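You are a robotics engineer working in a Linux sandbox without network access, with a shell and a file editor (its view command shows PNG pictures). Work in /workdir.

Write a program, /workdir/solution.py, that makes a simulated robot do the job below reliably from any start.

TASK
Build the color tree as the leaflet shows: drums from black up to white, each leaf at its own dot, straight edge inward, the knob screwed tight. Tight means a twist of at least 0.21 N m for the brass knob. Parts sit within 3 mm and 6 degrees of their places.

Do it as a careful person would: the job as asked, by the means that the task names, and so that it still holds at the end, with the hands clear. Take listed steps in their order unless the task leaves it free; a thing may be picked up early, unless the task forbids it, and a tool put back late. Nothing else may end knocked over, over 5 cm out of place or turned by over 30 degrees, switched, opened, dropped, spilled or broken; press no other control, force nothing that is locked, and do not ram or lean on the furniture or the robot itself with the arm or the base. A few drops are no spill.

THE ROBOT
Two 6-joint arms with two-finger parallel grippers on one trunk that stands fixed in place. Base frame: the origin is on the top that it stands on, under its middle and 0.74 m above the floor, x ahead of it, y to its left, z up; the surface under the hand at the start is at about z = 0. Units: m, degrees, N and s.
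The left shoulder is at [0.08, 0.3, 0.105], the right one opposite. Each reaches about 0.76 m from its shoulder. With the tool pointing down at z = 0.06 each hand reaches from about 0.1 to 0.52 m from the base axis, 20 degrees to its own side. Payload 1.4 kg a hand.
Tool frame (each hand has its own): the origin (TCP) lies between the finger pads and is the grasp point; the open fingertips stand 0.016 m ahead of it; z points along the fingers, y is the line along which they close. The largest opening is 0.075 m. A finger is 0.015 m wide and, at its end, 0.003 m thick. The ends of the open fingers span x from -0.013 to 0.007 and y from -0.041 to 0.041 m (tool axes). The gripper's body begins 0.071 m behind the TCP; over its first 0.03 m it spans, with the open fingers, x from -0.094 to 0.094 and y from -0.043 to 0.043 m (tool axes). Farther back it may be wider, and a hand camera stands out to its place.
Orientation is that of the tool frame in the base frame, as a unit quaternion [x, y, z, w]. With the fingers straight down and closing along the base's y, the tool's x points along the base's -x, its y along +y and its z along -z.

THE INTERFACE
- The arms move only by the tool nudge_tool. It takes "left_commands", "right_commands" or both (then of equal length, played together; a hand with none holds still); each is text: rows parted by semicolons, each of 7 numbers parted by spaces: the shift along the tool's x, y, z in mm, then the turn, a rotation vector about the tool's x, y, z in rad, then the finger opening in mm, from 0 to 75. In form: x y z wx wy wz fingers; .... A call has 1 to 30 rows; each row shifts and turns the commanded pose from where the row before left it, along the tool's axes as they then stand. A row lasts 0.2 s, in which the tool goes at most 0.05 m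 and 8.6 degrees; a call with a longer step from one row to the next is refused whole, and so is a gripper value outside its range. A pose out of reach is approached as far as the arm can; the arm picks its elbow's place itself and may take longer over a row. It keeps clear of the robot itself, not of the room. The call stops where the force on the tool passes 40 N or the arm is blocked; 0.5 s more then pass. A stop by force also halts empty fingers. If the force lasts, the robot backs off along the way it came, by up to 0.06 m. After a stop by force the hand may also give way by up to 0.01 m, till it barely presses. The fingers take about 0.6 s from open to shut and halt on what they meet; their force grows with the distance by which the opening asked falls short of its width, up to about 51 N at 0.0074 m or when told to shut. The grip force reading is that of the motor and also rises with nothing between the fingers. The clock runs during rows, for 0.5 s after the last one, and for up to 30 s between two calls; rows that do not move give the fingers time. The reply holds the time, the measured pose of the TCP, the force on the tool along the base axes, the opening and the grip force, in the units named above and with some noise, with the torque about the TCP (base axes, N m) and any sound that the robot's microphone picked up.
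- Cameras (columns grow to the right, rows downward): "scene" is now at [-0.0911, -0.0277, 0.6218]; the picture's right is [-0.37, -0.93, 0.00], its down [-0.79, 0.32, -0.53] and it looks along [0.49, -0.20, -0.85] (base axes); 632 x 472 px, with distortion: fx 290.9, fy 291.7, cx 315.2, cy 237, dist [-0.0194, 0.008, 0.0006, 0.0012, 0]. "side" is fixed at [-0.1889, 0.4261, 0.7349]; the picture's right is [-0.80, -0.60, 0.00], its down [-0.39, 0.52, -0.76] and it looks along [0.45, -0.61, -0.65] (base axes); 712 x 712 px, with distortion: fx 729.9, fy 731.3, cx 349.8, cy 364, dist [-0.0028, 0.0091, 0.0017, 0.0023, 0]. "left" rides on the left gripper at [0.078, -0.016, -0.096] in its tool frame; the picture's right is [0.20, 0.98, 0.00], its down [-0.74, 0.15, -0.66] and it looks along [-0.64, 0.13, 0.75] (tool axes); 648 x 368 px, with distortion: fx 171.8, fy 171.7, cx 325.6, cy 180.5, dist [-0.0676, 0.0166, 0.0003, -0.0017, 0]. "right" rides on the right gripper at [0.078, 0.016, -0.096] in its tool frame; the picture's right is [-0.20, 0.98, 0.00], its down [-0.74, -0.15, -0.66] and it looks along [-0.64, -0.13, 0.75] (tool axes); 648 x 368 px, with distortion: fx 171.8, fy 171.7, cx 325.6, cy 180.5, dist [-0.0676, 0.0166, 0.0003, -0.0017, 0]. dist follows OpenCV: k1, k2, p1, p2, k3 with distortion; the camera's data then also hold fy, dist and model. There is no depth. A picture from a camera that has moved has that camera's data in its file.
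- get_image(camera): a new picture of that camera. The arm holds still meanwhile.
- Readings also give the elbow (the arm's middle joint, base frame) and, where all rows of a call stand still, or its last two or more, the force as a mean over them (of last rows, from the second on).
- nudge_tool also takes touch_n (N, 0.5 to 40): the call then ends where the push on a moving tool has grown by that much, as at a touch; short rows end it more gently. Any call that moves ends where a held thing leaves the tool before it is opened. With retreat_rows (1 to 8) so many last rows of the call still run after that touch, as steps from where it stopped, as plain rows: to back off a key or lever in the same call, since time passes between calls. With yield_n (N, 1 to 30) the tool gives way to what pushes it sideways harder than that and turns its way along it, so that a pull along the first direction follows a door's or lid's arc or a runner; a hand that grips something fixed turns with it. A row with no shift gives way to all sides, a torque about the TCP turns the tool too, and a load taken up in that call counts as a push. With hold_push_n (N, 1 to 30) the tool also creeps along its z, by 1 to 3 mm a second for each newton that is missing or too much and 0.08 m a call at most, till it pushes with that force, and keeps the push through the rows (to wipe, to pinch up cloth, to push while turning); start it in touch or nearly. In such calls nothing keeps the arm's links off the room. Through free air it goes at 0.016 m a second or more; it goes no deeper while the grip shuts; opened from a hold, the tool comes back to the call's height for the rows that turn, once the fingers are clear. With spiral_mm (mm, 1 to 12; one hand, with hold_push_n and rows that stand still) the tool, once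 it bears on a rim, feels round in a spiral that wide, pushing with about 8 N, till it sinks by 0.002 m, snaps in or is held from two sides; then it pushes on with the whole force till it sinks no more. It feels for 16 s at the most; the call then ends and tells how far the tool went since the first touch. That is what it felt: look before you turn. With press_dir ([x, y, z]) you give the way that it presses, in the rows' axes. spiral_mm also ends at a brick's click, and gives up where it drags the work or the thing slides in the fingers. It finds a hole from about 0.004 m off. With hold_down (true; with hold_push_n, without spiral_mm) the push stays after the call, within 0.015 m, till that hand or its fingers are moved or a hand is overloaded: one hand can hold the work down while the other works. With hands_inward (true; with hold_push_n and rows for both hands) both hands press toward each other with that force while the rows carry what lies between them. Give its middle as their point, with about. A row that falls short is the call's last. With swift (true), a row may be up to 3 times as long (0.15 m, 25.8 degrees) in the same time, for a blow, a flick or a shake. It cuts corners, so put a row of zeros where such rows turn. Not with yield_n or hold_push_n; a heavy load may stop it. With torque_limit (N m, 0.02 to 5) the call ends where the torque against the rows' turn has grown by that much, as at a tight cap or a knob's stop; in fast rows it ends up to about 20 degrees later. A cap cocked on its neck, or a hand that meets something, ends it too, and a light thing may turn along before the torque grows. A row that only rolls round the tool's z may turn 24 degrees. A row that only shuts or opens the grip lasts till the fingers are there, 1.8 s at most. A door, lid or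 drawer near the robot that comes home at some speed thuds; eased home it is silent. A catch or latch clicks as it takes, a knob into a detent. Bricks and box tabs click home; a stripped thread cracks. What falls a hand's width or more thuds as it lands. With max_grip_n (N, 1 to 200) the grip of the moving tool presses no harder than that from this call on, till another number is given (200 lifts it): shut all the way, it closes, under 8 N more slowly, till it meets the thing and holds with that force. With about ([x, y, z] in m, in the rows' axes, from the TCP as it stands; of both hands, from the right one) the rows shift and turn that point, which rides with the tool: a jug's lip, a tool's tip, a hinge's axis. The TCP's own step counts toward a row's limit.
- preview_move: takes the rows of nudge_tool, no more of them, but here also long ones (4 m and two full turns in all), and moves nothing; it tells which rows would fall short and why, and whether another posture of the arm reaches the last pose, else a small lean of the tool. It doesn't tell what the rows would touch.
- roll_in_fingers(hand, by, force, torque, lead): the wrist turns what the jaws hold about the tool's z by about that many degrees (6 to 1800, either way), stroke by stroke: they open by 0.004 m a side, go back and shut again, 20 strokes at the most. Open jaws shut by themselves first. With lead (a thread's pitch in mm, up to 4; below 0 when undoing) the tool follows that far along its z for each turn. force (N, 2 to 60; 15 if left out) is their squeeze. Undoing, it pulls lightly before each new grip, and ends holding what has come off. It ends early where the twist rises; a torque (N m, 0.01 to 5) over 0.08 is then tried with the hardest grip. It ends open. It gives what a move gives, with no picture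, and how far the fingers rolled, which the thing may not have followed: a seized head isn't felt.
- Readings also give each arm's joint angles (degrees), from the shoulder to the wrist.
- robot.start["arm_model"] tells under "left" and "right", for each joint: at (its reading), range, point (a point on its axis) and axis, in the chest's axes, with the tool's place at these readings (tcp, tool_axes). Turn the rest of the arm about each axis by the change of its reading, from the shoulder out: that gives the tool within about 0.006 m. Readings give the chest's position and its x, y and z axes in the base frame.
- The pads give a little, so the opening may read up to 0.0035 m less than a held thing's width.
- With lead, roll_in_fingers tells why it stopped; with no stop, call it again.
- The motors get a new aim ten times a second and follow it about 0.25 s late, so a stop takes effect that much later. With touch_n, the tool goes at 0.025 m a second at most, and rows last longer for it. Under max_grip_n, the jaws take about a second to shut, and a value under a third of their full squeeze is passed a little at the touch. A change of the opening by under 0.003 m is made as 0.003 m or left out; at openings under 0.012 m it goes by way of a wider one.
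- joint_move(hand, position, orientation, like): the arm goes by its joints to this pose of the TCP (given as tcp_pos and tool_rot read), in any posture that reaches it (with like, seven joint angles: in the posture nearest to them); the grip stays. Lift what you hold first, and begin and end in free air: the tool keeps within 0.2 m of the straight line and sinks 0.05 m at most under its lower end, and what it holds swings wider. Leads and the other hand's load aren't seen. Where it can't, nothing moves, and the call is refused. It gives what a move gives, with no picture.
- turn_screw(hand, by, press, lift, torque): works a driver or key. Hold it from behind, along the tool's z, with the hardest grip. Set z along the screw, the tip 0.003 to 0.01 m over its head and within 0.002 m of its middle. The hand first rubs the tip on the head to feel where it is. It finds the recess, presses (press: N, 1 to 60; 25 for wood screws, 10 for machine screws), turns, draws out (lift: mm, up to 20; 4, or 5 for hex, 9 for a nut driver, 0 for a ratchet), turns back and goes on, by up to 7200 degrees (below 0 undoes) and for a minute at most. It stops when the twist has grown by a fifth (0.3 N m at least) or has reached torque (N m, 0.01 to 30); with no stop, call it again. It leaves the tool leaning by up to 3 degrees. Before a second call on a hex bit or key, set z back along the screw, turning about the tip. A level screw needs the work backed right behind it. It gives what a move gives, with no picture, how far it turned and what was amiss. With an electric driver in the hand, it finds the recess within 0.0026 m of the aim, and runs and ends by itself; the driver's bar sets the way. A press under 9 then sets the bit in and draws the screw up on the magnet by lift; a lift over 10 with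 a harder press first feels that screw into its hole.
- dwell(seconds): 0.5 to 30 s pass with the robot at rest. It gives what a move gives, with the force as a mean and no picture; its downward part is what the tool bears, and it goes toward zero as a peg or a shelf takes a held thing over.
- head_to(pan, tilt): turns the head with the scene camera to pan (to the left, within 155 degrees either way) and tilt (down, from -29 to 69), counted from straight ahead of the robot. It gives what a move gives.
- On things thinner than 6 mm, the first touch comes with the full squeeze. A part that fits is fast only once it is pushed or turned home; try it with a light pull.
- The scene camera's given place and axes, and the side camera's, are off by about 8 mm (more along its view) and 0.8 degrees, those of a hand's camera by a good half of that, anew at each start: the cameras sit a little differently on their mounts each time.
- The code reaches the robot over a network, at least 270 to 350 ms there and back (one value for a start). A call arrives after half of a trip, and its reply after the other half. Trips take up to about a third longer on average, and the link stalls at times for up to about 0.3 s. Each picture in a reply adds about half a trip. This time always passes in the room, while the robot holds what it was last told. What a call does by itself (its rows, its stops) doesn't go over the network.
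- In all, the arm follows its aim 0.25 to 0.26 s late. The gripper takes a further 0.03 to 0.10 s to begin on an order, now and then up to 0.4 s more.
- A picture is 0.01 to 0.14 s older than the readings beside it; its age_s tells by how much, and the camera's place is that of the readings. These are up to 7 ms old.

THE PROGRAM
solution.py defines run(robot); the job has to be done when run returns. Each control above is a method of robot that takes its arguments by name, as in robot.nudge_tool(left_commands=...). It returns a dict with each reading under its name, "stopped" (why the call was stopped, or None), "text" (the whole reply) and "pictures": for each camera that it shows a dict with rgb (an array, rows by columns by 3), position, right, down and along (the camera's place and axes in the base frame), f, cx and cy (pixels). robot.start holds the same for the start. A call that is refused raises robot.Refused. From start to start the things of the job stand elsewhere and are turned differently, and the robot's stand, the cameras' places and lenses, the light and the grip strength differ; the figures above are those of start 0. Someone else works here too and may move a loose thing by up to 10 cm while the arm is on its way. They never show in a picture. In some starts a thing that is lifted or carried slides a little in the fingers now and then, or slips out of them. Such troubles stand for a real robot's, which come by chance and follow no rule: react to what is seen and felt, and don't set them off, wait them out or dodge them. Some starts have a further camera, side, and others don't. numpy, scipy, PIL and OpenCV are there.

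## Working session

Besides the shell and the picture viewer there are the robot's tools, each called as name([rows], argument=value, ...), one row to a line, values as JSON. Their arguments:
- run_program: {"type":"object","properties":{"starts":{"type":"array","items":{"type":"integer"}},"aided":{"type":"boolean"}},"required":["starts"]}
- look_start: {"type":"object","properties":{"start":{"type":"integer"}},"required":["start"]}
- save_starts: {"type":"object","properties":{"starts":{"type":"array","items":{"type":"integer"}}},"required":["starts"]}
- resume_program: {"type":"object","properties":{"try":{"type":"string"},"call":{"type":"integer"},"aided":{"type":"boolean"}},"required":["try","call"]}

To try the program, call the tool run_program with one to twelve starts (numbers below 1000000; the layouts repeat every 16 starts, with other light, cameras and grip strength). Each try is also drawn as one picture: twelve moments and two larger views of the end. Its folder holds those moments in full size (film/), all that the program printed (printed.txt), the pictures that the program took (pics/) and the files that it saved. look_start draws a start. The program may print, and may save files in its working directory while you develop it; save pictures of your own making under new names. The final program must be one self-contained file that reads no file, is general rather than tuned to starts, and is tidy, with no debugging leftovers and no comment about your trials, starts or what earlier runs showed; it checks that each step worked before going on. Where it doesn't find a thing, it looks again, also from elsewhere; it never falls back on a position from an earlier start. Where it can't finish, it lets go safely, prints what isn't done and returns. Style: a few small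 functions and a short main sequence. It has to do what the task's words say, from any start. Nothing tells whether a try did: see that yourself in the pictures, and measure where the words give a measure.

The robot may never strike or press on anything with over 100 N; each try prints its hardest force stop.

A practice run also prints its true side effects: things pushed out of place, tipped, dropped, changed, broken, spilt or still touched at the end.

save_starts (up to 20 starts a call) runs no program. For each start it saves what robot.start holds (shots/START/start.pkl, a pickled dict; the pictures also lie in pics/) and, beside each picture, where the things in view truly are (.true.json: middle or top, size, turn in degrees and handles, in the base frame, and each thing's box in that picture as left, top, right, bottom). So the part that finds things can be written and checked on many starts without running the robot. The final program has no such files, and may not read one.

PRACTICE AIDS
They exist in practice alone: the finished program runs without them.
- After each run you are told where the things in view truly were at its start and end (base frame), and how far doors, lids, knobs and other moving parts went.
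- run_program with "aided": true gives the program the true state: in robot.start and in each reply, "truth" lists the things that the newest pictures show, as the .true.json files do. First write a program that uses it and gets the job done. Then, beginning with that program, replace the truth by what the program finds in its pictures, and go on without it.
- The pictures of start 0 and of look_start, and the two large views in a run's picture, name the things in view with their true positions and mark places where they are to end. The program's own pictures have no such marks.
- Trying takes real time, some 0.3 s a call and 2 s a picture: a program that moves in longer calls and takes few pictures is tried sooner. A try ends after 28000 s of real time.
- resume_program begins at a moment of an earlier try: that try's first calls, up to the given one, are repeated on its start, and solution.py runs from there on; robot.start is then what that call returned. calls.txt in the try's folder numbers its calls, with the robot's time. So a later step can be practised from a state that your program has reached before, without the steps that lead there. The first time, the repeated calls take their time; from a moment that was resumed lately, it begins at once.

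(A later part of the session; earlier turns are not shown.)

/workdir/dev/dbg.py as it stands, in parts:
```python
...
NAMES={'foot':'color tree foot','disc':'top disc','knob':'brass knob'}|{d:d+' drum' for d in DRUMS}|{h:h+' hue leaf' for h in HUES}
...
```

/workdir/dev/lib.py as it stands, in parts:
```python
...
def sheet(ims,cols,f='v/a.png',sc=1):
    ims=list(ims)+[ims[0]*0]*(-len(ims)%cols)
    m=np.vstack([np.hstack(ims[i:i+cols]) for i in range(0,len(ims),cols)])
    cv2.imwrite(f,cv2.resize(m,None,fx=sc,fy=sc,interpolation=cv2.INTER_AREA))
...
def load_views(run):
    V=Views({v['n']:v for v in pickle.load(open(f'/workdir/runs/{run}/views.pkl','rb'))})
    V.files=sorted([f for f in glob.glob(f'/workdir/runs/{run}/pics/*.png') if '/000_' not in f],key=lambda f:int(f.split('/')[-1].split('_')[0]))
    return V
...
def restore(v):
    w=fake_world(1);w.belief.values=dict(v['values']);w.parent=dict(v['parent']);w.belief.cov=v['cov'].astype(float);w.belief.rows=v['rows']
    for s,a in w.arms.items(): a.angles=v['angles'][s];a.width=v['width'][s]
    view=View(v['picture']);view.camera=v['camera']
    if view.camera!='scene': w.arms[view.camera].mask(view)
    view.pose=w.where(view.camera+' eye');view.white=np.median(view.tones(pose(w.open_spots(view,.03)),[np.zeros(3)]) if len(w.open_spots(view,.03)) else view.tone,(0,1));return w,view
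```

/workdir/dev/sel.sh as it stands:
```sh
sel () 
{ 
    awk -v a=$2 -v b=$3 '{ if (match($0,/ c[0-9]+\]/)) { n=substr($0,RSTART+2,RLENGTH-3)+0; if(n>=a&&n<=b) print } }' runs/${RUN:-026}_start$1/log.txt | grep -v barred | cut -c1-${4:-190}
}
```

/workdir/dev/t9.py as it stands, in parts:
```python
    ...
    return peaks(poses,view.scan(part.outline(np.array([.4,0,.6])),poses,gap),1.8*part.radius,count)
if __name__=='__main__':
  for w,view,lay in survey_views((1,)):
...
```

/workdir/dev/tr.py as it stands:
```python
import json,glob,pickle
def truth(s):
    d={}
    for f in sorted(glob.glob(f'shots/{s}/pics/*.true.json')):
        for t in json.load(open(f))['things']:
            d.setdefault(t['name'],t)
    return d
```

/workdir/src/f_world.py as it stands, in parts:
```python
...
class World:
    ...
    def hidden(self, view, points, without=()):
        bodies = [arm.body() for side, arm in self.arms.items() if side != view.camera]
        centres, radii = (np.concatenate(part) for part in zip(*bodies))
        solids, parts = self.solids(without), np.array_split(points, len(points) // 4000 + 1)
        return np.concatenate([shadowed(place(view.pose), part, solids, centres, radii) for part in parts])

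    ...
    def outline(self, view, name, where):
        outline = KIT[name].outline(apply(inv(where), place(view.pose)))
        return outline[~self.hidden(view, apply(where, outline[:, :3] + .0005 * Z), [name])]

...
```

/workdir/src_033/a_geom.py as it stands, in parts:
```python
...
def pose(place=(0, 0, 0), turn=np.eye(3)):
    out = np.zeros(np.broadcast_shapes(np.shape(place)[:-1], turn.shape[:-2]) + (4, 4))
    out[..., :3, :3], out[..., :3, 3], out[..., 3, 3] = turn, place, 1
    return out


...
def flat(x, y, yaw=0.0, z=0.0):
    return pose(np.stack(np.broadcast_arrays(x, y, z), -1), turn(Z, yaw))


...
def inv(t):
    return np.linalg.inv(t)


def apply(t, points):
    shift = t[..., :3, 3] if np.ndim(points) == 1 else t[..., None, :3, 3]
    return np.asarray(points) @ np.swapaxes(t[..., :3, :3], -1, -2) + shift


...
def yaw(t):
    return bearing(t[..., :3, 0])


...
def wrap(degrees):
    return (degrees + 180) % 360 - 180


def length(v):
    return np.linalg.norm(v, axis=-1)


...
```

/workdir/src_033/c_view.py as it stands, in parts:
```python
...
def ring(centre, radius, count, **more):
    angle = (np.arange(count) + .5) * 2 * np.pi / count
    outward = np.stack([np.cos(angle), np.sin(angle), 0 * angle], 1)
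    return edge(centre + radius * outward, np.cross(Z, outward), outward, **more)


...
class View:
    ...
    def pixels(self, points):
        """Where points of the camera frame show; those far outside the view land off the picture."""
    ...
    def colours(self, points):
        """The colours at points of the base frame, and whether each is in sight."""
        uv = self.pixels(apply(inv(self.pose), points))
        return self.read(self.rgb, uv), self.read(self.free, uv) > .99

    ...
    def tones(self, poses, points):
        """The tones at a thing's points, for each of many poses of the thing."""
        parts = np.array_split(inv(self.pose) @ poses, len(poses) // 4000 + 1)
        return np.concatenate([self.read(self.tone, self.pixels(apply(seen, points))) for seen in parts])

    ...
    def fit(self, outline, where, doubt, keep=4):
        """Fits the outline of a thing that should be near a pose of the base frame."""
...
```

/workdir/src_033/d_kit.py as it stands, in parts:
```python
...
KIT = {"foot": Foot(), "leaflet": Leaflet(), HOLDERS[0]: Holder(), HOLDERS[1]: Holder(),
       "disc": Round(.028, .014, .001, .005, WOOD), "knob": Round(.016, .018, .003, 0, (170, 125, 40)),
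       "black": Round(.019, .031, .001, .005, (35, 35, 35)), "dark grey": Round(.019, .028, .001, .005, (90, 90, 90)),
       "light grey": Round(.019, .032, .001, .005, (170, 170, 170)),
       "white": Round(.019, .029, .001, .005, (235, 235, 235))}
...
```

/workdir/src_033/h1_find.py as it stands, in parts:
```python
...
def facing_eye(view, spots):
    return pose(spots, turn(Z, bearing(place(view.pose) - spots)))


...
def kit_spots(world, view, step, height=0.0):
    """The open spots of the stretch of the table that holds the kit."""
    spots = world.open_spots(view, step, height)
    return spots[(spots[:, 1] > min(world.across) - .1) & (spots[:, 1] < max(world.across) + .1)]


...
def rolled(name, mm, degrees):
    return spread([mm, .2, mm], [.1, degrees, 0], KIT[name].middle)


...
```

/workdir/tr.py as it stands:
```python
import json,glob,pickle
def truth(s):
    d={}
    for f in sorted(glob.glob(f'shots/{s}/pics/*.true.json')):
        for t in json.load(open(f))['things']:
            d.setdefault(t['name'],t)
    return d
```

```bash
cd /workdir && . dev/sel.sh; RUN=036 sel 139 186 195 170 | head -30; echo ----140; RUN=036 sel 140 0 14 170 | grep -v "find\|^\S* \S*      " | head -30; echo; for f in $(grep -l "slipped" runs/0{25,26,30,32}_*/log.txt); do echo == $f; grep -n "TROUBLE.*slipped" $f | head -2 | while IFS=: read n rest; do sed -n "$((n-7)),$((n+14))p" $f | grep "hold \| at \|TROUBLE\|find\|heard" | cut -c1-130 | head -7; done; done | head -90
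```

```text
[516s c186]   find light grey -0.20 next -0.25 [ 345. -647.    0.] 116.000
[519s c187]      right at [ 227. -362.  375.] err [-2.2 -0.5 -6.4] 1.5 F [0.3 0.6 0.2] M [0.02, 0.01, -0.06] w 0.058 0.100
[524s c188]      left at [111. 411. 146.] err [-0.  -1.6 -1.7] 0.5 F [ 0.8 -1.3 -0.7] M [0.02, -0.03, 0.02] w 0.058 0.100
[524s c189]   find light grey -0.19 next -0.22 [-66. 412.   0.] -29.000
[529s c190]      left at [228. 362. 377.] err [-1.3  0.3 -4.2] 0.6 F [-0.1  1.2 -1.3] M [0.01, 0.01, 0.02] w 0.058 0.000
[534s c191]      right at [ 119. -439.  150.] err [-1.2  1.  -2.9] 0.2 F [ 1.2  0.4 -0.7] M [0.01, -0.01, -0.04] w 0.058 0.000
[534s c192]   find light grey 0.01 next -0.21 [ 237. -725.    0.] 122.000
[534s c192]   fit #74 77 r light grey 0.20/68  inn [ 1.   3.8 -0.3 -0.  -0.   0. ]  vs truth [ -87.7 -715.1  -55.3]  tilt 0
[534s c192] carry light grey 1.892 right 25 -57.840
[538s c193]      right at [ 178. -538.  156.] err [-39.7 162.2  72.1] 21.2 F [ 0.5 -0.2  0. ] M [0.09, 0.03, -0.03] w 0.058 0.100
[538s c193]   ! right [] stopped in row 9 (right hand): the force on the tool passed its limit 
[538s c193] TROUBLE the right arm was stopped
[538s c193] carry light grey 1.867 right 25 -47.840
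[540s c194]      right at [ 172. -518.  162.] err [-41.6 186.2  78.1] 32.6 F [-0.3  2.9  3.5] M [-0.38, 0.0, -0.16] w 0.058 0.100
[540s c194]   ! right [] stopped in row 6 (right hand): the force on the tool passed its limit 
[540s c194] TROUBLE the right arm was stopped
[540s c194] carry light grey 1.917 right 25 -67.840
[543s c195]      right at [ 183. -519.  160.] err [-40.1 178.9  75.6] 32.6 F [-0.1  2.9  4.6] M [-0.42, 0.09, -0.17] w 0.058 0.100
[543s c195]   ! right [] stopped in row 7 (right hand): the force on the tool passed its limit 
[543s c195] TROUBLE the right arm was stopped
[543s c195] carry light grey 1.892 right 25 -77.840
----140
[11s c5]   fit #0 1 s foot 0.52/176  inn [-5.3 -3.3 -5.5  0.6  0.  -1.4]  vs truth [ 7.7 -6.  -6. ] [ 0.6  0.  -0.4] tilt 0
[11s c5]   fit #1 1 s leaflet 0.25/40  inn [ 0.4  0.6 -0.1  0.   0.   0.5] 
[11s c5]   fit #2 1 s first holder 0.45/52  inn [ 1.7  2.4  0.3 -0.1  0.   0.3] 
[11s c5]   fit #3 1 s second holder 0.49/60  inn [ 0.2  2.7 -0.6 -0.1  0.  -0.3] 
[11s c5]   fit #4 1 s disc 0.39/58  inn [-0.6 -2.2 -0.1  0.   0.  -0. ]  vs truth [14.3 -5.8 -0.1]  tilt 0
[11s c5]   fit #5 1 s knob 0.45/50  inn [-1.6 -2.  -0.6 -0.  -0.1  0. ]  vs truth [ 8.5 -3.3 -0.6]  tilt 0
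[11s c5]   fit #6 1 s black 0.53/68  inn [-0.9  1.9 -0.5  0.1  0.1  0. ]  vs truth [ 47.8 368.1  -1. ]  tilt 0
[11s c5]   fit #7 1 s dark grey 0.52/52  inn [-0.   2.1 -0.2 -0.1  0.   0. ]  vs truth [ -31.8 -434.    -0.2]  tilt 0
[11s c5]   fit #8 1 s light grey 0.48/68  inn [-0.8 -0.1 -0.4 -0.   0.   0. ]  vs truth [106.6  52.5  -0.4]  tilt 0
[11s c5]   fit #9 1 s white 0.30/66  inn [-0.6 -0.8 -0.4  0.1  0.  -0. ]  vs truth [-78.4  -2.2  -0.9]  tilt 0
[29s c7]   fit #10 2 l left 0.53/60  inn [-2.   1.5 -7.1  0.2 -0.2 -0.1] 
[29s c7]   fit #11 2 l foot 0.43/176  inn [-0.2 19.4  9.9  2.5  1.4  1.2]  vs truth [ -6.7 -11.2   9.4] [2.5 1.4 0.8] tilt 0
[29s c7] expect foot 0.435
[29s c7] dots -30.833
[34s c9]   fit #12 3 l left 0.51/60  inn [-0.1 -0.1 -0.2  0.2 -0.  -0.1] 
[34s c9]   fit #13 3 l foot 0.51/176  inn [-0.2  3.7 -0.9  0.3  0.1 -0.1]  vs truth [ 1.4 -2.3 -1.4] [ 0.3  0.1 -0.2] tilt 0
[34s c9] expect foot 0.511
[34s c9] dots -30.092
[43s c12]   fit #14 4 l left 0.52/60  inn [-0.1  0.   0.3  0.1  0.  -0.1] 
[43s c12]   fit #15 4 l foot 0.41/170  inn [ 0.6  2.5 -4.7  0.3 -0.1 -0.1]  vs truth [ 0.3  1.4 -5.2] [ 0.4 -0.1 -0.1] tilt 0
[43s c12] expect foot 0.413
[43s c12] dots -32.762
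[49s c14]   fit #16 5 l left 0.33/60  inn [ 0.  -0.2  0.1  0.   0.  -0. ] 
[49s c14]   fit #17 5 l foot 0.45/162  inn [ 0.9 -1.3 -0.9  0.2 -0.1  0. ]  vs truth [ 3.1  4.3 -1.4] [ 0.3 -0.1  0.1] tilt 0
[49s c14] expect foot 0.452
[49s c14] dots -20.447

== runs/025_start67/log.txt
[1690s c667]      right at [ 184. -335.   18.] err [-0.1 -0.2  0.3] 0.3 F [ 0.3 -0.3 -0.2] M [-0.01, -0.01, 0.02] w 0.030 53.200
[1692s c669]      right at [ 185. -326.   67.] err [-1.6 -0.8 -3.5] 0.5 F [-1.3 -1.8 -0.9] M [-0.04, 0.0, 0.02] w 0.000 40.600
[1692s c669] TROUBLE the knob slipped out of the fingers
[1694s c670]      right at [ 186. -326.   67.] err [ 0.8 -0.2 -0.2] 0.0 F [ 0.2  0.  -0.2] M [0.01, -0.01, 0.0] w 0.015 0.200
[1696s c671]      right at [ 188. -314.  112.] err [-0.6 -2.1 -2.3] 0.5 F [-1.2  0.5 -0.6] M [-0.02, -0.01, 0.02] w 0.015 0.100
[1696s c672]   find knob 0.41 next -0.39 [ 195. -329.    0.] 77.000
[1701s c673]      right at [ 230. -363.  376.] err [ 1.1 -1.4 -5.1] 1.4 F [ 0.4 -0.3  0.5] M [0.02, 0.0, -0.04] w 0.015 0.100
== runs/025_start70/log.txt
[1349s c549]      right at [ 141. -329.   20.] err [ 0.3 -0.1  0.3] 0.1 F [0.  0.6 0.6] M [0.0, 0.01, 0.04] w 0.030 57.100
[1351s c551]      right at [ 158. -342.   61.] err [ 2.   0.8 -7.3] 0.5 F [ 0.2  1.  -2.7] M [-0.03, -0.06, -0.04] w 0.030 56.800
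[1357s c552]      right at [ 170. -152.   67.] err [-4.6 -5.1 10.9] 10.3 F [-0.4 -1.1  1.1] M [0.01, -0.04, -0.02] w 0.000 43.100
[1357s c552] TROUBLE the knob slipped out of the fingers
[1357s c553]   find knob 0.23 next -0.43 [ 198. -146.    0.] -155.000
[1364s c554]      right at [ 234. -362.  379.] err [ 4.1 -0.6 -2.1] 0.6 F [ 0.   0.9 -1.4] M [0.0, -0.02, -0.04] w 0.000 42.700
[1371s c555]      left at [ 209. -131.   75.] err [-3.  -1.8  3.7] 0.9 F [-1.   1.5  0.3] M [0.02, 0.01, 0.0] w 0.052 0.100
== runs/025_start72/log.txt
[1416s c579]      left at [194. 318.  20.] err [ 0.3 -0.   0.1] 0.0 F [-1.4  0.3  0.2] M [0.03, -0.06, 0.04] w 0.054 52.600
[1419s c581]      left at [203. 324.  70.] err [-0.3 -2.  -3.5] 0.5 F [-0.1  0.4 -0.9] M [-0.04, -0.04, -0.02] w 0.000 40.400
[1419s c581] TROUBLE the disc slipped out of the fingers
[1419s c582]   find disc 0.10 next -0.27 [198. 325.   0.] -121.000
[1423s c583]      left at [230. 360. 376.] err [ 0.5 -1.3 -5.9] 1.7 F [ 1.4  0.6 -0.6] M [-0.03, 0.05, -0.04] w 0.000 40.600
[1430s c584]      right at [291. 224. 126.] err [ 7.8 -5.7  6.5] 1.3 F [-1.8 -1.9  0.2] M [-0.05, 0.02, 0.0] w 0.075 0.100
[1434s c585]      right at [213. 274.  66.] err [ 6.1 -1.5  0.5] 0.5 F [-0.6 -0.1  0.4] M [0.0, -0.03, -0.05] w 0.075 0.300
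[1491s c612]      right at [ 230. -477.   18.] err [ 0.   0.5 -0.2] 0.1 F [-0.2  0.7  0.1] M [-0.03, 0.01, -0.02] w 0.031 51.700
[1493s c614]      right at [ 238. -472.   65.] err [-2.4 -0.3 -6.3] 1.2 F [-0.5 -0.7 -2.2] M [0.0, -0.05, -0.01] w 0.031 52.000
[1496s c615]      right at [ 302. -354.  135.] err [  54.9 -249.6  -88.4] 140.0 F [-0.9  0.5 -0.6] M [-0.02, 0.0, -0.03] w 0.000 4
[1496s c615] TROUBLE the knob slipped out of the fingers
[1496s c616]   find knob 0.42 next -0.26 [ 309. -365.    0.] 89.000
[1501s c617]      right at [ 315. -346.   75.] err [-0.5  0.1 -1.2] 0.3 F [ 0.1 -0.3 -0.8] M [0.01, 0.0, -0.01] w 0.052 0.100
[1505s c619]      right at [ 311. -355.   43.] err [-0.1  0.8 -0.5] 0.2 F [ 0.9  0.2 -0.4] M [0.0, -0.05, -0.01] w 0.052 0.100
== runs/030_start100/log.txt
[1358s c541]      right at [ 204. -328.   17.] err [0.3 0.3 0.1] 0.2 F [-0.6  0.4  0.1] M [-0.01, -0.03, -0.03] w 0.031 57.800
[1358s c541] hold knob 0.031
[1360s c543]      right at [ 205. -317.   65.] err [-1.6 -0.3 -4.3] 0.4 F [ 0.5 -0.2 -2.1] M [0.02, -0.02, -0.01] w 0.031 57.800
[1362s c544]      right at [ 223. -303.   91.] err [-133.4 -243.4 -127.8] 123.4 F [-1.2 -1.1 -1.9] M [0.0, -0.02, 0.01] w 0.000 44
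[1362s c544] TROUBLE the knob slipped out of the fingers
[1362s c545]   find knob 0.45 next -0.41 [ 240. -314.    0.] 92.000
[1367s c546]      right at [ 234. -296.   73.] err [-0.9 -0.  -0.4] 0.3 F [-0.2 -0.1 -1.6] M [-0.02, 0.02, 0.03] w 0.052 0.000
== runs/030_start95/log.txt
[1599s c618]      right at [134. 133.  28.] err [0.4 0.3 0.1] 0.1 F [0.8 0.5 0.8] M [-0.01, -0.01, -0.01] w 0.053 53.400
[1599s c618] hold disc 0.053
[1602s c620]      right at [130. 120.  73.] err [ 1.2 -2.  -8. ] 1.0 F [0.3 2.1 0.2] M [-0.01, 0.0, -0.02] w 0.042 0.100
[1608s c621]      right at [ 249. -178.  223.] err [-0.6 -0.  -1.3] 0.6 F [ 0.7 -0.1 -0.1] M [0.01, 0.01, 0.0] w 0.000 40.600
[1608s c621] TROUBLE the disc slipped out of the fingers
[1613s c624]      right at [ 228. -360.  379.] err [-0.9  1.9 -2.6] 1.1 F [-0.4 -0.1 -0.8] M [0.0, 0.01, -0.01] w 0.000 41.000
[1618s c626]      left at [224. 224. 378.] err [ 0.5  0.  -3.8] 1.2 F [ 0.   0.  -0.4] M [0.02, 0.0, -0.02] w 0.074 0.200
== runs/032_start114/log.txt
[225s c80]      right at [ 238. -272.   25.] err [-0.2  0.1 -0.1] 0.1 F [-0.2 -0.4 -1. ] M [0.0, -0.04, 0.01] w 0.036 54.600
[225s c80] hold light grey 0.036
[228s c82]      right at [ 227. -261.   72.] err [-1.6  0.3 -4.3] 1.1 F [ 0.7 -1.1 -1.2] M [0.03, 0.0, 0.05] w 0.036 54.700
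[230s c83]      right at [ 281. -209.  151.] err [-116.4  -50.9  -72.5] 58.4 F [-1.5 -0.4 -1.5] M [-0.01, -0.03, -0.03] w 0.000 38
[230s c83]   ! right ['heard: thud'] stopped in row 5 (right hand): the held thing left the tool; the comma
[230s c83] TROUBLE the light grey drum slipped out of the fingers
[230s c84]   find light grey -0.34 next -0.53 [ 285. -266.    0.] 130.000
== runs/032_start117/log.txt
[1385s c536]      right at [ 123. -175.   20.] err [-0.2  0.1  0.4] 0.1 F [ 0.   0.  -0.2] M [-0.01, 0.01, 0.0] w 0.054 59.200
[1385s c536] hold disc 0.054
[1387s c538]      right at [ 130. -164.   69.] err [-0.4  0.5 -3.4] 0.3 F [ 1.   0.5 -0.5] M [0.0, -0.01, 0.02] w 0.000 45.400
[1387s c538] TROUBLE the disc slipped out of the fingers
[1389s c539]      right at [ 130. -165.   68.] err [ 0.1 -0.2 -0.2] 0.0 F [-0.4 -0.2 -0.4] M [0.02, -0.01, -0.02] w 0.015 0.000
[1391s c540]      right at [ 139. -151.  114.] err [-1.4 -1.  -1.6] 0.2 F [-0.1 -1.6 -0.9] M [0.02, 0.01, -0.02] w 0.015 0.100
[1391s c541]   find disc 0.23 next -0.41 [ 123. -173.    0.] 178.000
```

```bash
cd /workdir && n=$(grep -n "TROUBLE the foot" runs/036_start140/log.txt | head -1 | cut -d: -f1); sed -n "$((n-14)),$((n+22))p" runs/036_start140/log.txt | cut -c1-170; echo; cat runs/0{25,26,30,32,36}_*/log.txt | grep "  find" | grep -v nothing | awk '{for(i=1;i<=NF;i++) if($i=="next"){s=$(i-1)}; if (s>-0.05 && s<0.12) print}' | cut -c1-110 | head -60
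```

```text
[67s c18]      right at [ 242. -280.  178.] err [-0.2  0.3 -0.5] 0.4 F [ 0.8 -0.7  0.1] M [0.0, 0.0, 0.01] w 0.075 0.100
[67s c19]   fit #20 7 r right 0.53/60  inn [  5.8   4.7 -13.3   0.   -0.2  -0.1] 
[67s c19]   fit #21 7 r foot 0.53/175  inn [ 1.1  3.6 -0.4  0.2 -0.6  0.4]  vs truth [-3.   2.7 -0.9] [ 0.4 -0.6  0.5] tilt 0
[67s c19] expect foot 0.525
[67s c19] dots -24.061
[74s c20]      right at [ 146. -112.  143.] err [ 1.6  0.6 -0.8] 0.5 F [ 1.1  1.3 -0.3] M [0.01, 0.01, 0.02] w 0.030 0.100
[74s c21]   fit #22 8 r right 0.52/60  inn [-0.   0.2 -0.3  0.1  0.1  0. ] 
[74s c21]   fit #23 8 r foot 0.41/176  inn [ 9.8  4.8 -3.8  0.5 -1.7 -0.1]  vs truth [-8.2  9.7 -4.2] [ 0.7 -1.7 -0. ] tilt 0
[74s c21] expect foot 0.407
[74s c21] dots -21.071
[81s c22]      right at [ 238. -361.   97.] err [-0.3 -0.1 -0.1] 0.2 F [0.7 0.  0.6] M [0.02, 0.01, 0.0] w 0.075 0.000
[81s c23]   fit #24 9 r right 0.35/60  inn [-0.1  0.1  0.   0.  -0.1 -0.1] 
[81s c23]   fit #25 9 r foot 0.12/176 BAD inn [-0.1  0.   0.3 -0.1 -0.1  0. ]  vs truth [-4.   0.4 -0.2] [ 0.1 -0.1 -0.3] tilt 0
[81s c23] expect foot 0.117
[81s c23] TROUBLE the foot is not where it was
[81s c24]   find foot -0.11 next -9.00 [ 252.2 -186.2    0. ] 113.000
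[81s c25]   find foot 0.45 next -9.00 [ 249.  -185.6    0. ] 115.000
[81s c25]   fit #26 11 s foot 0.52/176  inn [-2.1 -1.7 -0.4  0.2 -0.  -1. ]  vs truth [-3.6  0.2 -0.9] [ 0.2 -0.  -0.4] tilt 0
[88s c26]      right at [ 311. -292.  112.] err [ 0.7 -0.7  0.2] 0.1 F [-0.5 -0.4  0.3] M [0.01, 0.01, -0.03] w 0.075 0.000
[88s c27]   fit #27 12 r right 0.34/60  inn [-0.2  0.   0.2 -0.  -0.1  0. ] 
[88s c27]   fit #28 12 r foot 0.21/176  inn [-0.7 -0.  -0.1  0.3 -0.2 -0. ]  vs truth [-3.6 -0.3 -0.6] [ 0.3 -0.2 -0.4] tilt 0
[88s c27] expect foot 0.206
[88s c27] dots -5.590
[95s c28]      right at [ 212. -184.  140.] err [-0.  -0.3 -1.3] 0.3 F [-0.8  0.2 -0.7] M [-0.04, -0.03, 0.01] w 0.030 0.100
[95s c29]   fit #29 13 r right 0.52/60  inn [-0.1  0.1 -0.1  0.1  0.   0.1] 
[95s c29]   fit #30 13 r foot 0.47/164  inn [ 0.6  0.8  0.2  0.3 -0.3  0.1]  vs truth [-4.5  0.2 -0.3] [ 0.4 -0.3 -0.2] tilt 0
[95s c29] expect foot 0.468
[95s c29] dots -29.210
[102s c30]      right at [ 263. -284.   86.] err [-1.   0.6 -0.3] 0.5 F [ 0.1  0.  -0.5] M [-0.01, 0.01, 0.01] w 0.075 0.100
[102s c31]   fit #31 14 r right 0.37/60  inn [-0.   0.   0.   0.  -0.1 -0. ] 
[102s c31]   fit #32 14 r foot 0.22/176  inn [-1.2  0.2 -0.2  0.   0.   0.1]  vs truth [-3.3 -1.4 -0.7] [ 0.1 -0.  -0.1] tilt 0
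[102s c31] expect foot 0.222
[102s c31] dots 0.344
[107s c32]      right at [ 234. -361.  381.] err [ 5.   0.3 -0.9] 0.5 F [-0.9 -0.4 -1.4] M [-0.05, 0.01, 0.02] w 0.075 0.200
[114s c34]      right at [ 286. -505.  112.] err [ 0.6 -0.   1. ] 0.4 F [0.  0.1 0.8] M [-0.01, 0.04, 0.02] w 0.075 0.100
[114s c35]   fit #33 16 r first holder 0.20/40  inn [ 0.2  0.8 -0.2  0.   0.1  0.3] 
[117s c36]      right at [ 236. -363.  379.] err [ 6.2 -1.  -2.6] 0.5 F [ 0.3 -0.6  0. ] M [-0.02, -0.03, 0.02] w 0.075 0.000

[1419s c582]   find disc 0.10 next -0.27 [198. 325.   0.] -121.000
[9s c5]   find first holder 0.06 next 0.06 [352. 188.   0.] 0.000
[9s c5]   find second holder 0.06 next -0.13 [ 326.4 -390.1    0. ] 18.000
[140s c46]   find disc 0.01 next -0.40 [171. 157.   0.] -154.000
[116s c39]   find knob -0.04 next -0.42 [ 147. -320.    0.] 125.000
[122s c41]   find knob -0.04 next -0.42 [ 147. -320.    0.] 125.000
[9s c5]   find second holder 0.10 next -0.13 [308.   34.3   0. ] -3.000
[9s c5]   find first holder 0.10 next 0.01 [ 275.8 -284.7    0. ] 6.000
[9s c5]   find second holder 0.02 next -0.03 [394.9 279.7   0. ] -15.000
[9s c5]   find disc 0.09 next -0.38 [276. 379.   0.] -134.000
[10s c5]   find second holder 0.10 next -0.15 [372.  241.7   0. ] 3.000
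[9s c5]   find second holder 0.11 next -0.14 [311.8  36.7   0. ] -6.000
[11s c5]   find second holder 0.09 next -0.20 [ 405.9 -409.2    0. ] 36.000
[192s c61]   find knob 0.09 next -0.14 [ 165. -365.    0.] 108.000
[103s c33]   find first holder 0.07 next -0.21 [ 455.8 -215.3    0. ] -6.000
[124s c41]   find second holder -0.02 next -0.06 [252.  690.3   0. ] -3.000
[124s c42]   find second holder 0.06 next 0.01 [424.  249.7   0. ] 3.000
[558s c217]   find light grey 0.06 next -0.09 [ 138. -215.    0.] 62.000
[12s c5]   find second holder 0.09 next -0.18 [391.8  59.3   0. ] 6.000
[128s c41]   find black -0.02 next -0.23 [ 342. -260.    0.] 126.000
[10s c5]   find second holder 0.09 next -0.19 [380. 224.   0.] 0.000
[146s c52]   find black 0.05 next -0.17 [ 267. -284.    0.] 142.000
[220s c88]   find dark grey 0.04 next -0.16 [213. 148.   0.] -155.000
[386s c148]   find light grey 0.02 next -0.08 [147. -77.   0.] -125.000
[402s c155]   find light grey 0.00 next -0.14 [165. -89.   0.] -80.000
[148s c50]   find black 0.06 next -0.11 [ 312. -350.    0.] 139.000
[268s c97]   find dark grey 0.01 next -0.13 [ 463.6 -507.9   19. ] 151.000
[153s c50]   find black 0.02 next -0.24 [198. -65.   0.] 105.000
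[534s c192]   find light grey 0.01 next -0.21 [ 237. -725.    0.] 122.000
[11s c5]   find second holder 0.10 next -0.17 [383.8  79.3   0. ] 6.000
```

```bash
cd /workdir && cat > dev/t85.py <<'E'
from lib import *
CASES=[('036_start136','black',(.224,-.229),-7),('036_start137','light grey',(.161,-.043),-97),('036_start138','dark grey',(.349,-.089),48),('036_start140','dark grey',(.223,-.072),41),('032_start114','light grey',(.104,-.178),55)]
def lost_views(run,name,xy):
    V=load_views(run)
    return V,[n for n,v in V.items() if name not in v['parent'] and n>12 and (t:=v['truth'].get(NAMES[name])) and length(np.subtract(t[:2],xy))<.01]
if __name__=='__main__':
  ims=[]
  for run,name,xy,_ in CASES[:4]:
    V,ns=lost_views(run,name,xy);print(run,ns);row=[]
    for n in ns[:30]:
        w,view=restore(V[n]);c=np.array([[*xy,.019]])
        if not view.colours(c)[1][0] or w.hidden(view,c)[0]: continue
        uv=view.pixels(apply(inv(view.pose),c))[0]
        im=cv2.getRectSubPix(V[n]['picture']['rgb'][...,::-1].copy(),(70,70),tuple(map(float,uv)))
        im=cv2.resize(im,None,fx=2.6,fy=2.6,interpolation=cv2.INTER_CUBIC);cv2.putText(im,f'{n} {view.camera}',(4,14),0,.5,(0,255,255),1);row.append(im)
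    ims+=(row+[row[0]*0]*8)[:8]
  sheet(ims,8)
E
python3 dev/t85.py | cut -c1-200; grep -h "find" runs/036_start136/log.txt | tail -14 | cut -c1-90;  grep -h "find" runs/036_start140/log.txt | tail -14 | cut -c1-90
```

```text
036_start136 [19, 20, 21, 22, 23, 24, 25, 26, 27, 28, 29, 30, 31]
036_start137 [46, 47, 48, 49, 50, 51, 52, 53, 54, 55, 56, 59, 61, 63, 64, 65, 66, 67, 68, 69, 70, 71, 72, 73, 74, 75]
036_start138 [32, 33, 34, 35, 36, 37, 38]
036_start140 [39, 40, 41, 42, 43, 44, 45, 46, 47, 48, 49]
[11s c5]   find white 0.22 next -0.16 [141. 118.   0.] -153.000
[140s c49]   find black -0.12 next -0.19 [115.1  80.   19. ] 43.000
[147s c51]   find black -0.17 next -0.19 [123.1  99.4  19. ] 101.000
[156s c54]   find black -0.14 next -0.17 [123.1  87.   19. ] 44.000
[168s c57]   find black -0.17 next -0.18 [119.  84.  19.] 32.000
[180s c60]   find black -0.32 next -0.32 [185.6 412.5  19. ] -142.000
[191s c63]   find black -0.17 next -0.18 [148.5  89.9  19. ] 95.000
[203s c66]   find black -0.27 next -0.30 [ 43.4 398.7  19. ] -140.000
[215s c69]   find black -0.22 next -0.22 [  68.9 -376.2   19. ] -141.000
[228s c72]   find black -0.25 next -0.27 [410.2 242.4  19. ] 11.000
[240s c75]   find black -0.10 next -0.21 [139.6  88.   19. ] 80.000
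[255s c79]   find black -0.15 next -0.16 [132.5  29.7  19. ] -56.000
[271s c83]   find black -0.16 next -0.16 [281.8 396.7  19. ] 83.000
[271s c83] FAIL black cannot find the black drum [0.224, -0.229, 0.019, -7.0, 90]
[81s c25]   find foot 0.45 next -9.00 [ 249.  -185.6    0. ] 115.000
[136s c42]   find black 0.13 next -0.10 [ 210. -434.    0.] 87.000
[160s c56]   find black 0.16 next -0.23 [ 177. -434.    0.] 123.000
[247s c96]   find dark grey -0.20 next -0.20 [199.2 -96.7  19. ] 31.000
[254s c98]   find dark grey -0.14 next -0.18 [248.4 -44.4  19. ] 94.000
[263s c101]   find dark grey -0.16 next -0.19 [251.3 -42.4  19. ] 96.000
[275s c104]   find dark grey -0.22 next -0.23 [111.6 124.5  19. ] -175.000
[287s c107]   find dark grey -0.26 next -0.32 [ 60.8 353.3  19. ] -64.000
[298s c110]   find dark grey -0.15 next -0.19 [403.5 -35.9  19. ] 95.000
[309s c113]   find dark grey -0.35 next -0.41 [ 90.  368.2  19. ] -90.000
[322s c116]   find dark grey -0.29 next -0.30 [ 26.6 -70.4  19. ] 166.000
[337s c120]   find dark grey -0.23 next -0.26 [292.7  14.1  19. ] 10.000
[355s c124]   find dark grey -0.14 next -0.15 [211.7 -27.3  19. ] -144.000
[355s c124] FAIL dark grey cannot find the dark grey drum [0.223, -0.072, 0.019, 41.0, 90]
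```

View /workdir/v/a.png

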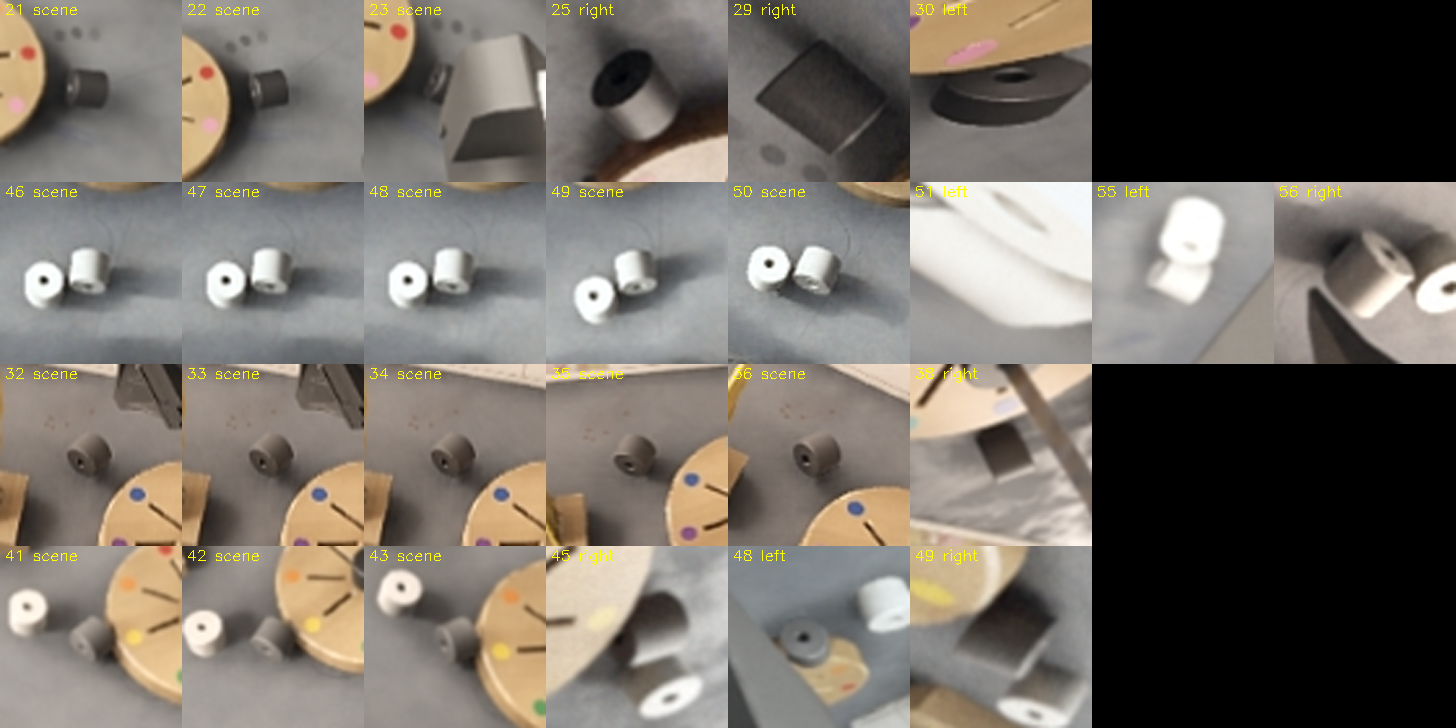

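```bash
cd /workdir && cat > dev/t86.py <<'E'
from t85 import *
def novelty(view,before,spots,radius):
    pts=np.vstack([ring(Z*radius,way*radius,n)[:,:3] for way,n in ((.3,4),(.7,12),(1.7,16))])
    a,b=(v.tones(pose(spots),pts) for v in (view,before));d=a-b
    return length(d[:,:16]-np.median(d[:,16:],1,keepdims=True)).clip(None,.3).mean(1)*a.any(-1).all(1)*b.any(-1).all(1)
for run,name,xy,yw in CASES:
    V,ns=lost_views(run,name,xy);part=KIT[name]
    ref=[n for n,v in V.items() if v['camera']=='scene' and 11<n<20][0]
    for n in ns:
        if V[n]['camera']!='scene' or n>ns[0]+7: continue
        w,view=restore(V[n]);c=np.array([[*xy,.019]])
        before=View(V[ref]['picture']);before.pose=before.given@w.belief.values['scene eye']
        if not view.colours(c)[1][0] or w.hidden(view,c)[0]: continue
        spots=kit_spots(w,view,.004,.019);spots=spots[length(spots-c*[1,1,0])<.3]
        nv=novelty(view,before,spots,.019);o=np.argsort(-nv);sp,nv=spots[o],nv[o];out=[]
        for k in range(5):
            poses=facing_eye(view, sp[0]) @ flat(0, 0, np.arange(-165, 0, 30)) @ part.lying
            fits=[view.fit(w.outline(view,name,p),p,rolled(name,4,12),2) for p in poses];f=max(fits,key=lambda f:f.score/max(f.count,45));T=view.pose@f.seen
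            e=length(apply(T,part.middle)-c[0])
            out.append(f"{'*' if e<.012 else ' '}{nv[0]:.2f}/{f.score/max(f.count,45):.2f}"+(f"({wrap(2*(yaw(T)-yw))/2:.0f})" if e<.012 else ''))
            k=length(sp-sp[0])>.03;sp,nv=sp[k],nv[k]
        print(run[-3:],ref,n,*out,flush=True)
E
cd dev && timeout 280 python3 t86.py 2>&1 | head -40
```

```text
136 12 21 *0.30/0.34(3)  0.30/0.05  0.23/0.02  0.20/0.24  0.18/0.02
136 12 22 *0.30/0.44(-1)  0.30/0.06  0.23/0.04  0.22/0.02  0.19/0.16
136 12 23  0.30/0.18  0.29/0.19  0.28/0.11  0.25/0.13  0.24/0.12
137 12 46  0.30/0.04  0.30/0.12  0.30/0.04  0.30/0.04 *0.30/0.50(4)
137 12 47  0.30/0.05  0.30/0.05  0.30/0.04  0.30/0.03 *0.30/0.43(5)
137 12 48  0.30/0.05  0.30/0.05  0.30/0.04  0.30/0.03 *0.30/0.50(4)
137 12 49  0.30/0.04  0.30/0.04  0.30/0.08  0.30/0.02 *0.30/0.43(4)
137 12 50  0.30/0.08  0.30/0.24 *0.30/0.43(2)  0.30/0.04  0.30/0.20
138 12 32  0.30/0.04  0.30/0.17 *0.30/0.25(33)  0.29/0.21  0.28/0.06
138 12 33  0.30/0.02  0.30/0.18 *0.30/0.26(-69)  0.28/0.21  0.27/0.01
138 12 34  0.30/0.22  0.30/0.27  0.28/0.15  0.27/0.01  0.26/0.18
138 12 35  0.30/0.21  0.30/0.22  0.29/0.17  0.28/0.18  0.28/0.01
138 12 36  0.30/0.19  0.30/0.18  0.27/0.01  0.26/0.15  0.26/0.12
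140 15 41  0.30/0.21  0.26/0.01 *0.18/0.21(-11)  0.15/0.01  0.12/0.04
140 15 42  0.29/0.20  0.26/0.01 *0.18/0.22(-9)  0.17/0.01  0.13/0.18
140 15 43  0.30/0.22  0.29/0.20  0.29/0.05  0.27/0.11  0.26/0.01
114 12 34  0.30/0.09  0.30/0.03  0.30/0.37  0.30/0.04 *0.29/0.47(-1)
114 12 35  0.30/0.03  0.30/0.05 *0.30/0.48(-0)  0.25/0.03  0.18/0.18
114 12 36  0.30/0.04  0.30/0.27  0.30/0.07  0.30/0.05 *0.29/0.44(0)
114 12 37  0.30/0.04 *0.30/0.49(-1)  0.29/0.09  0.29/0.24  0.27/0.09
```

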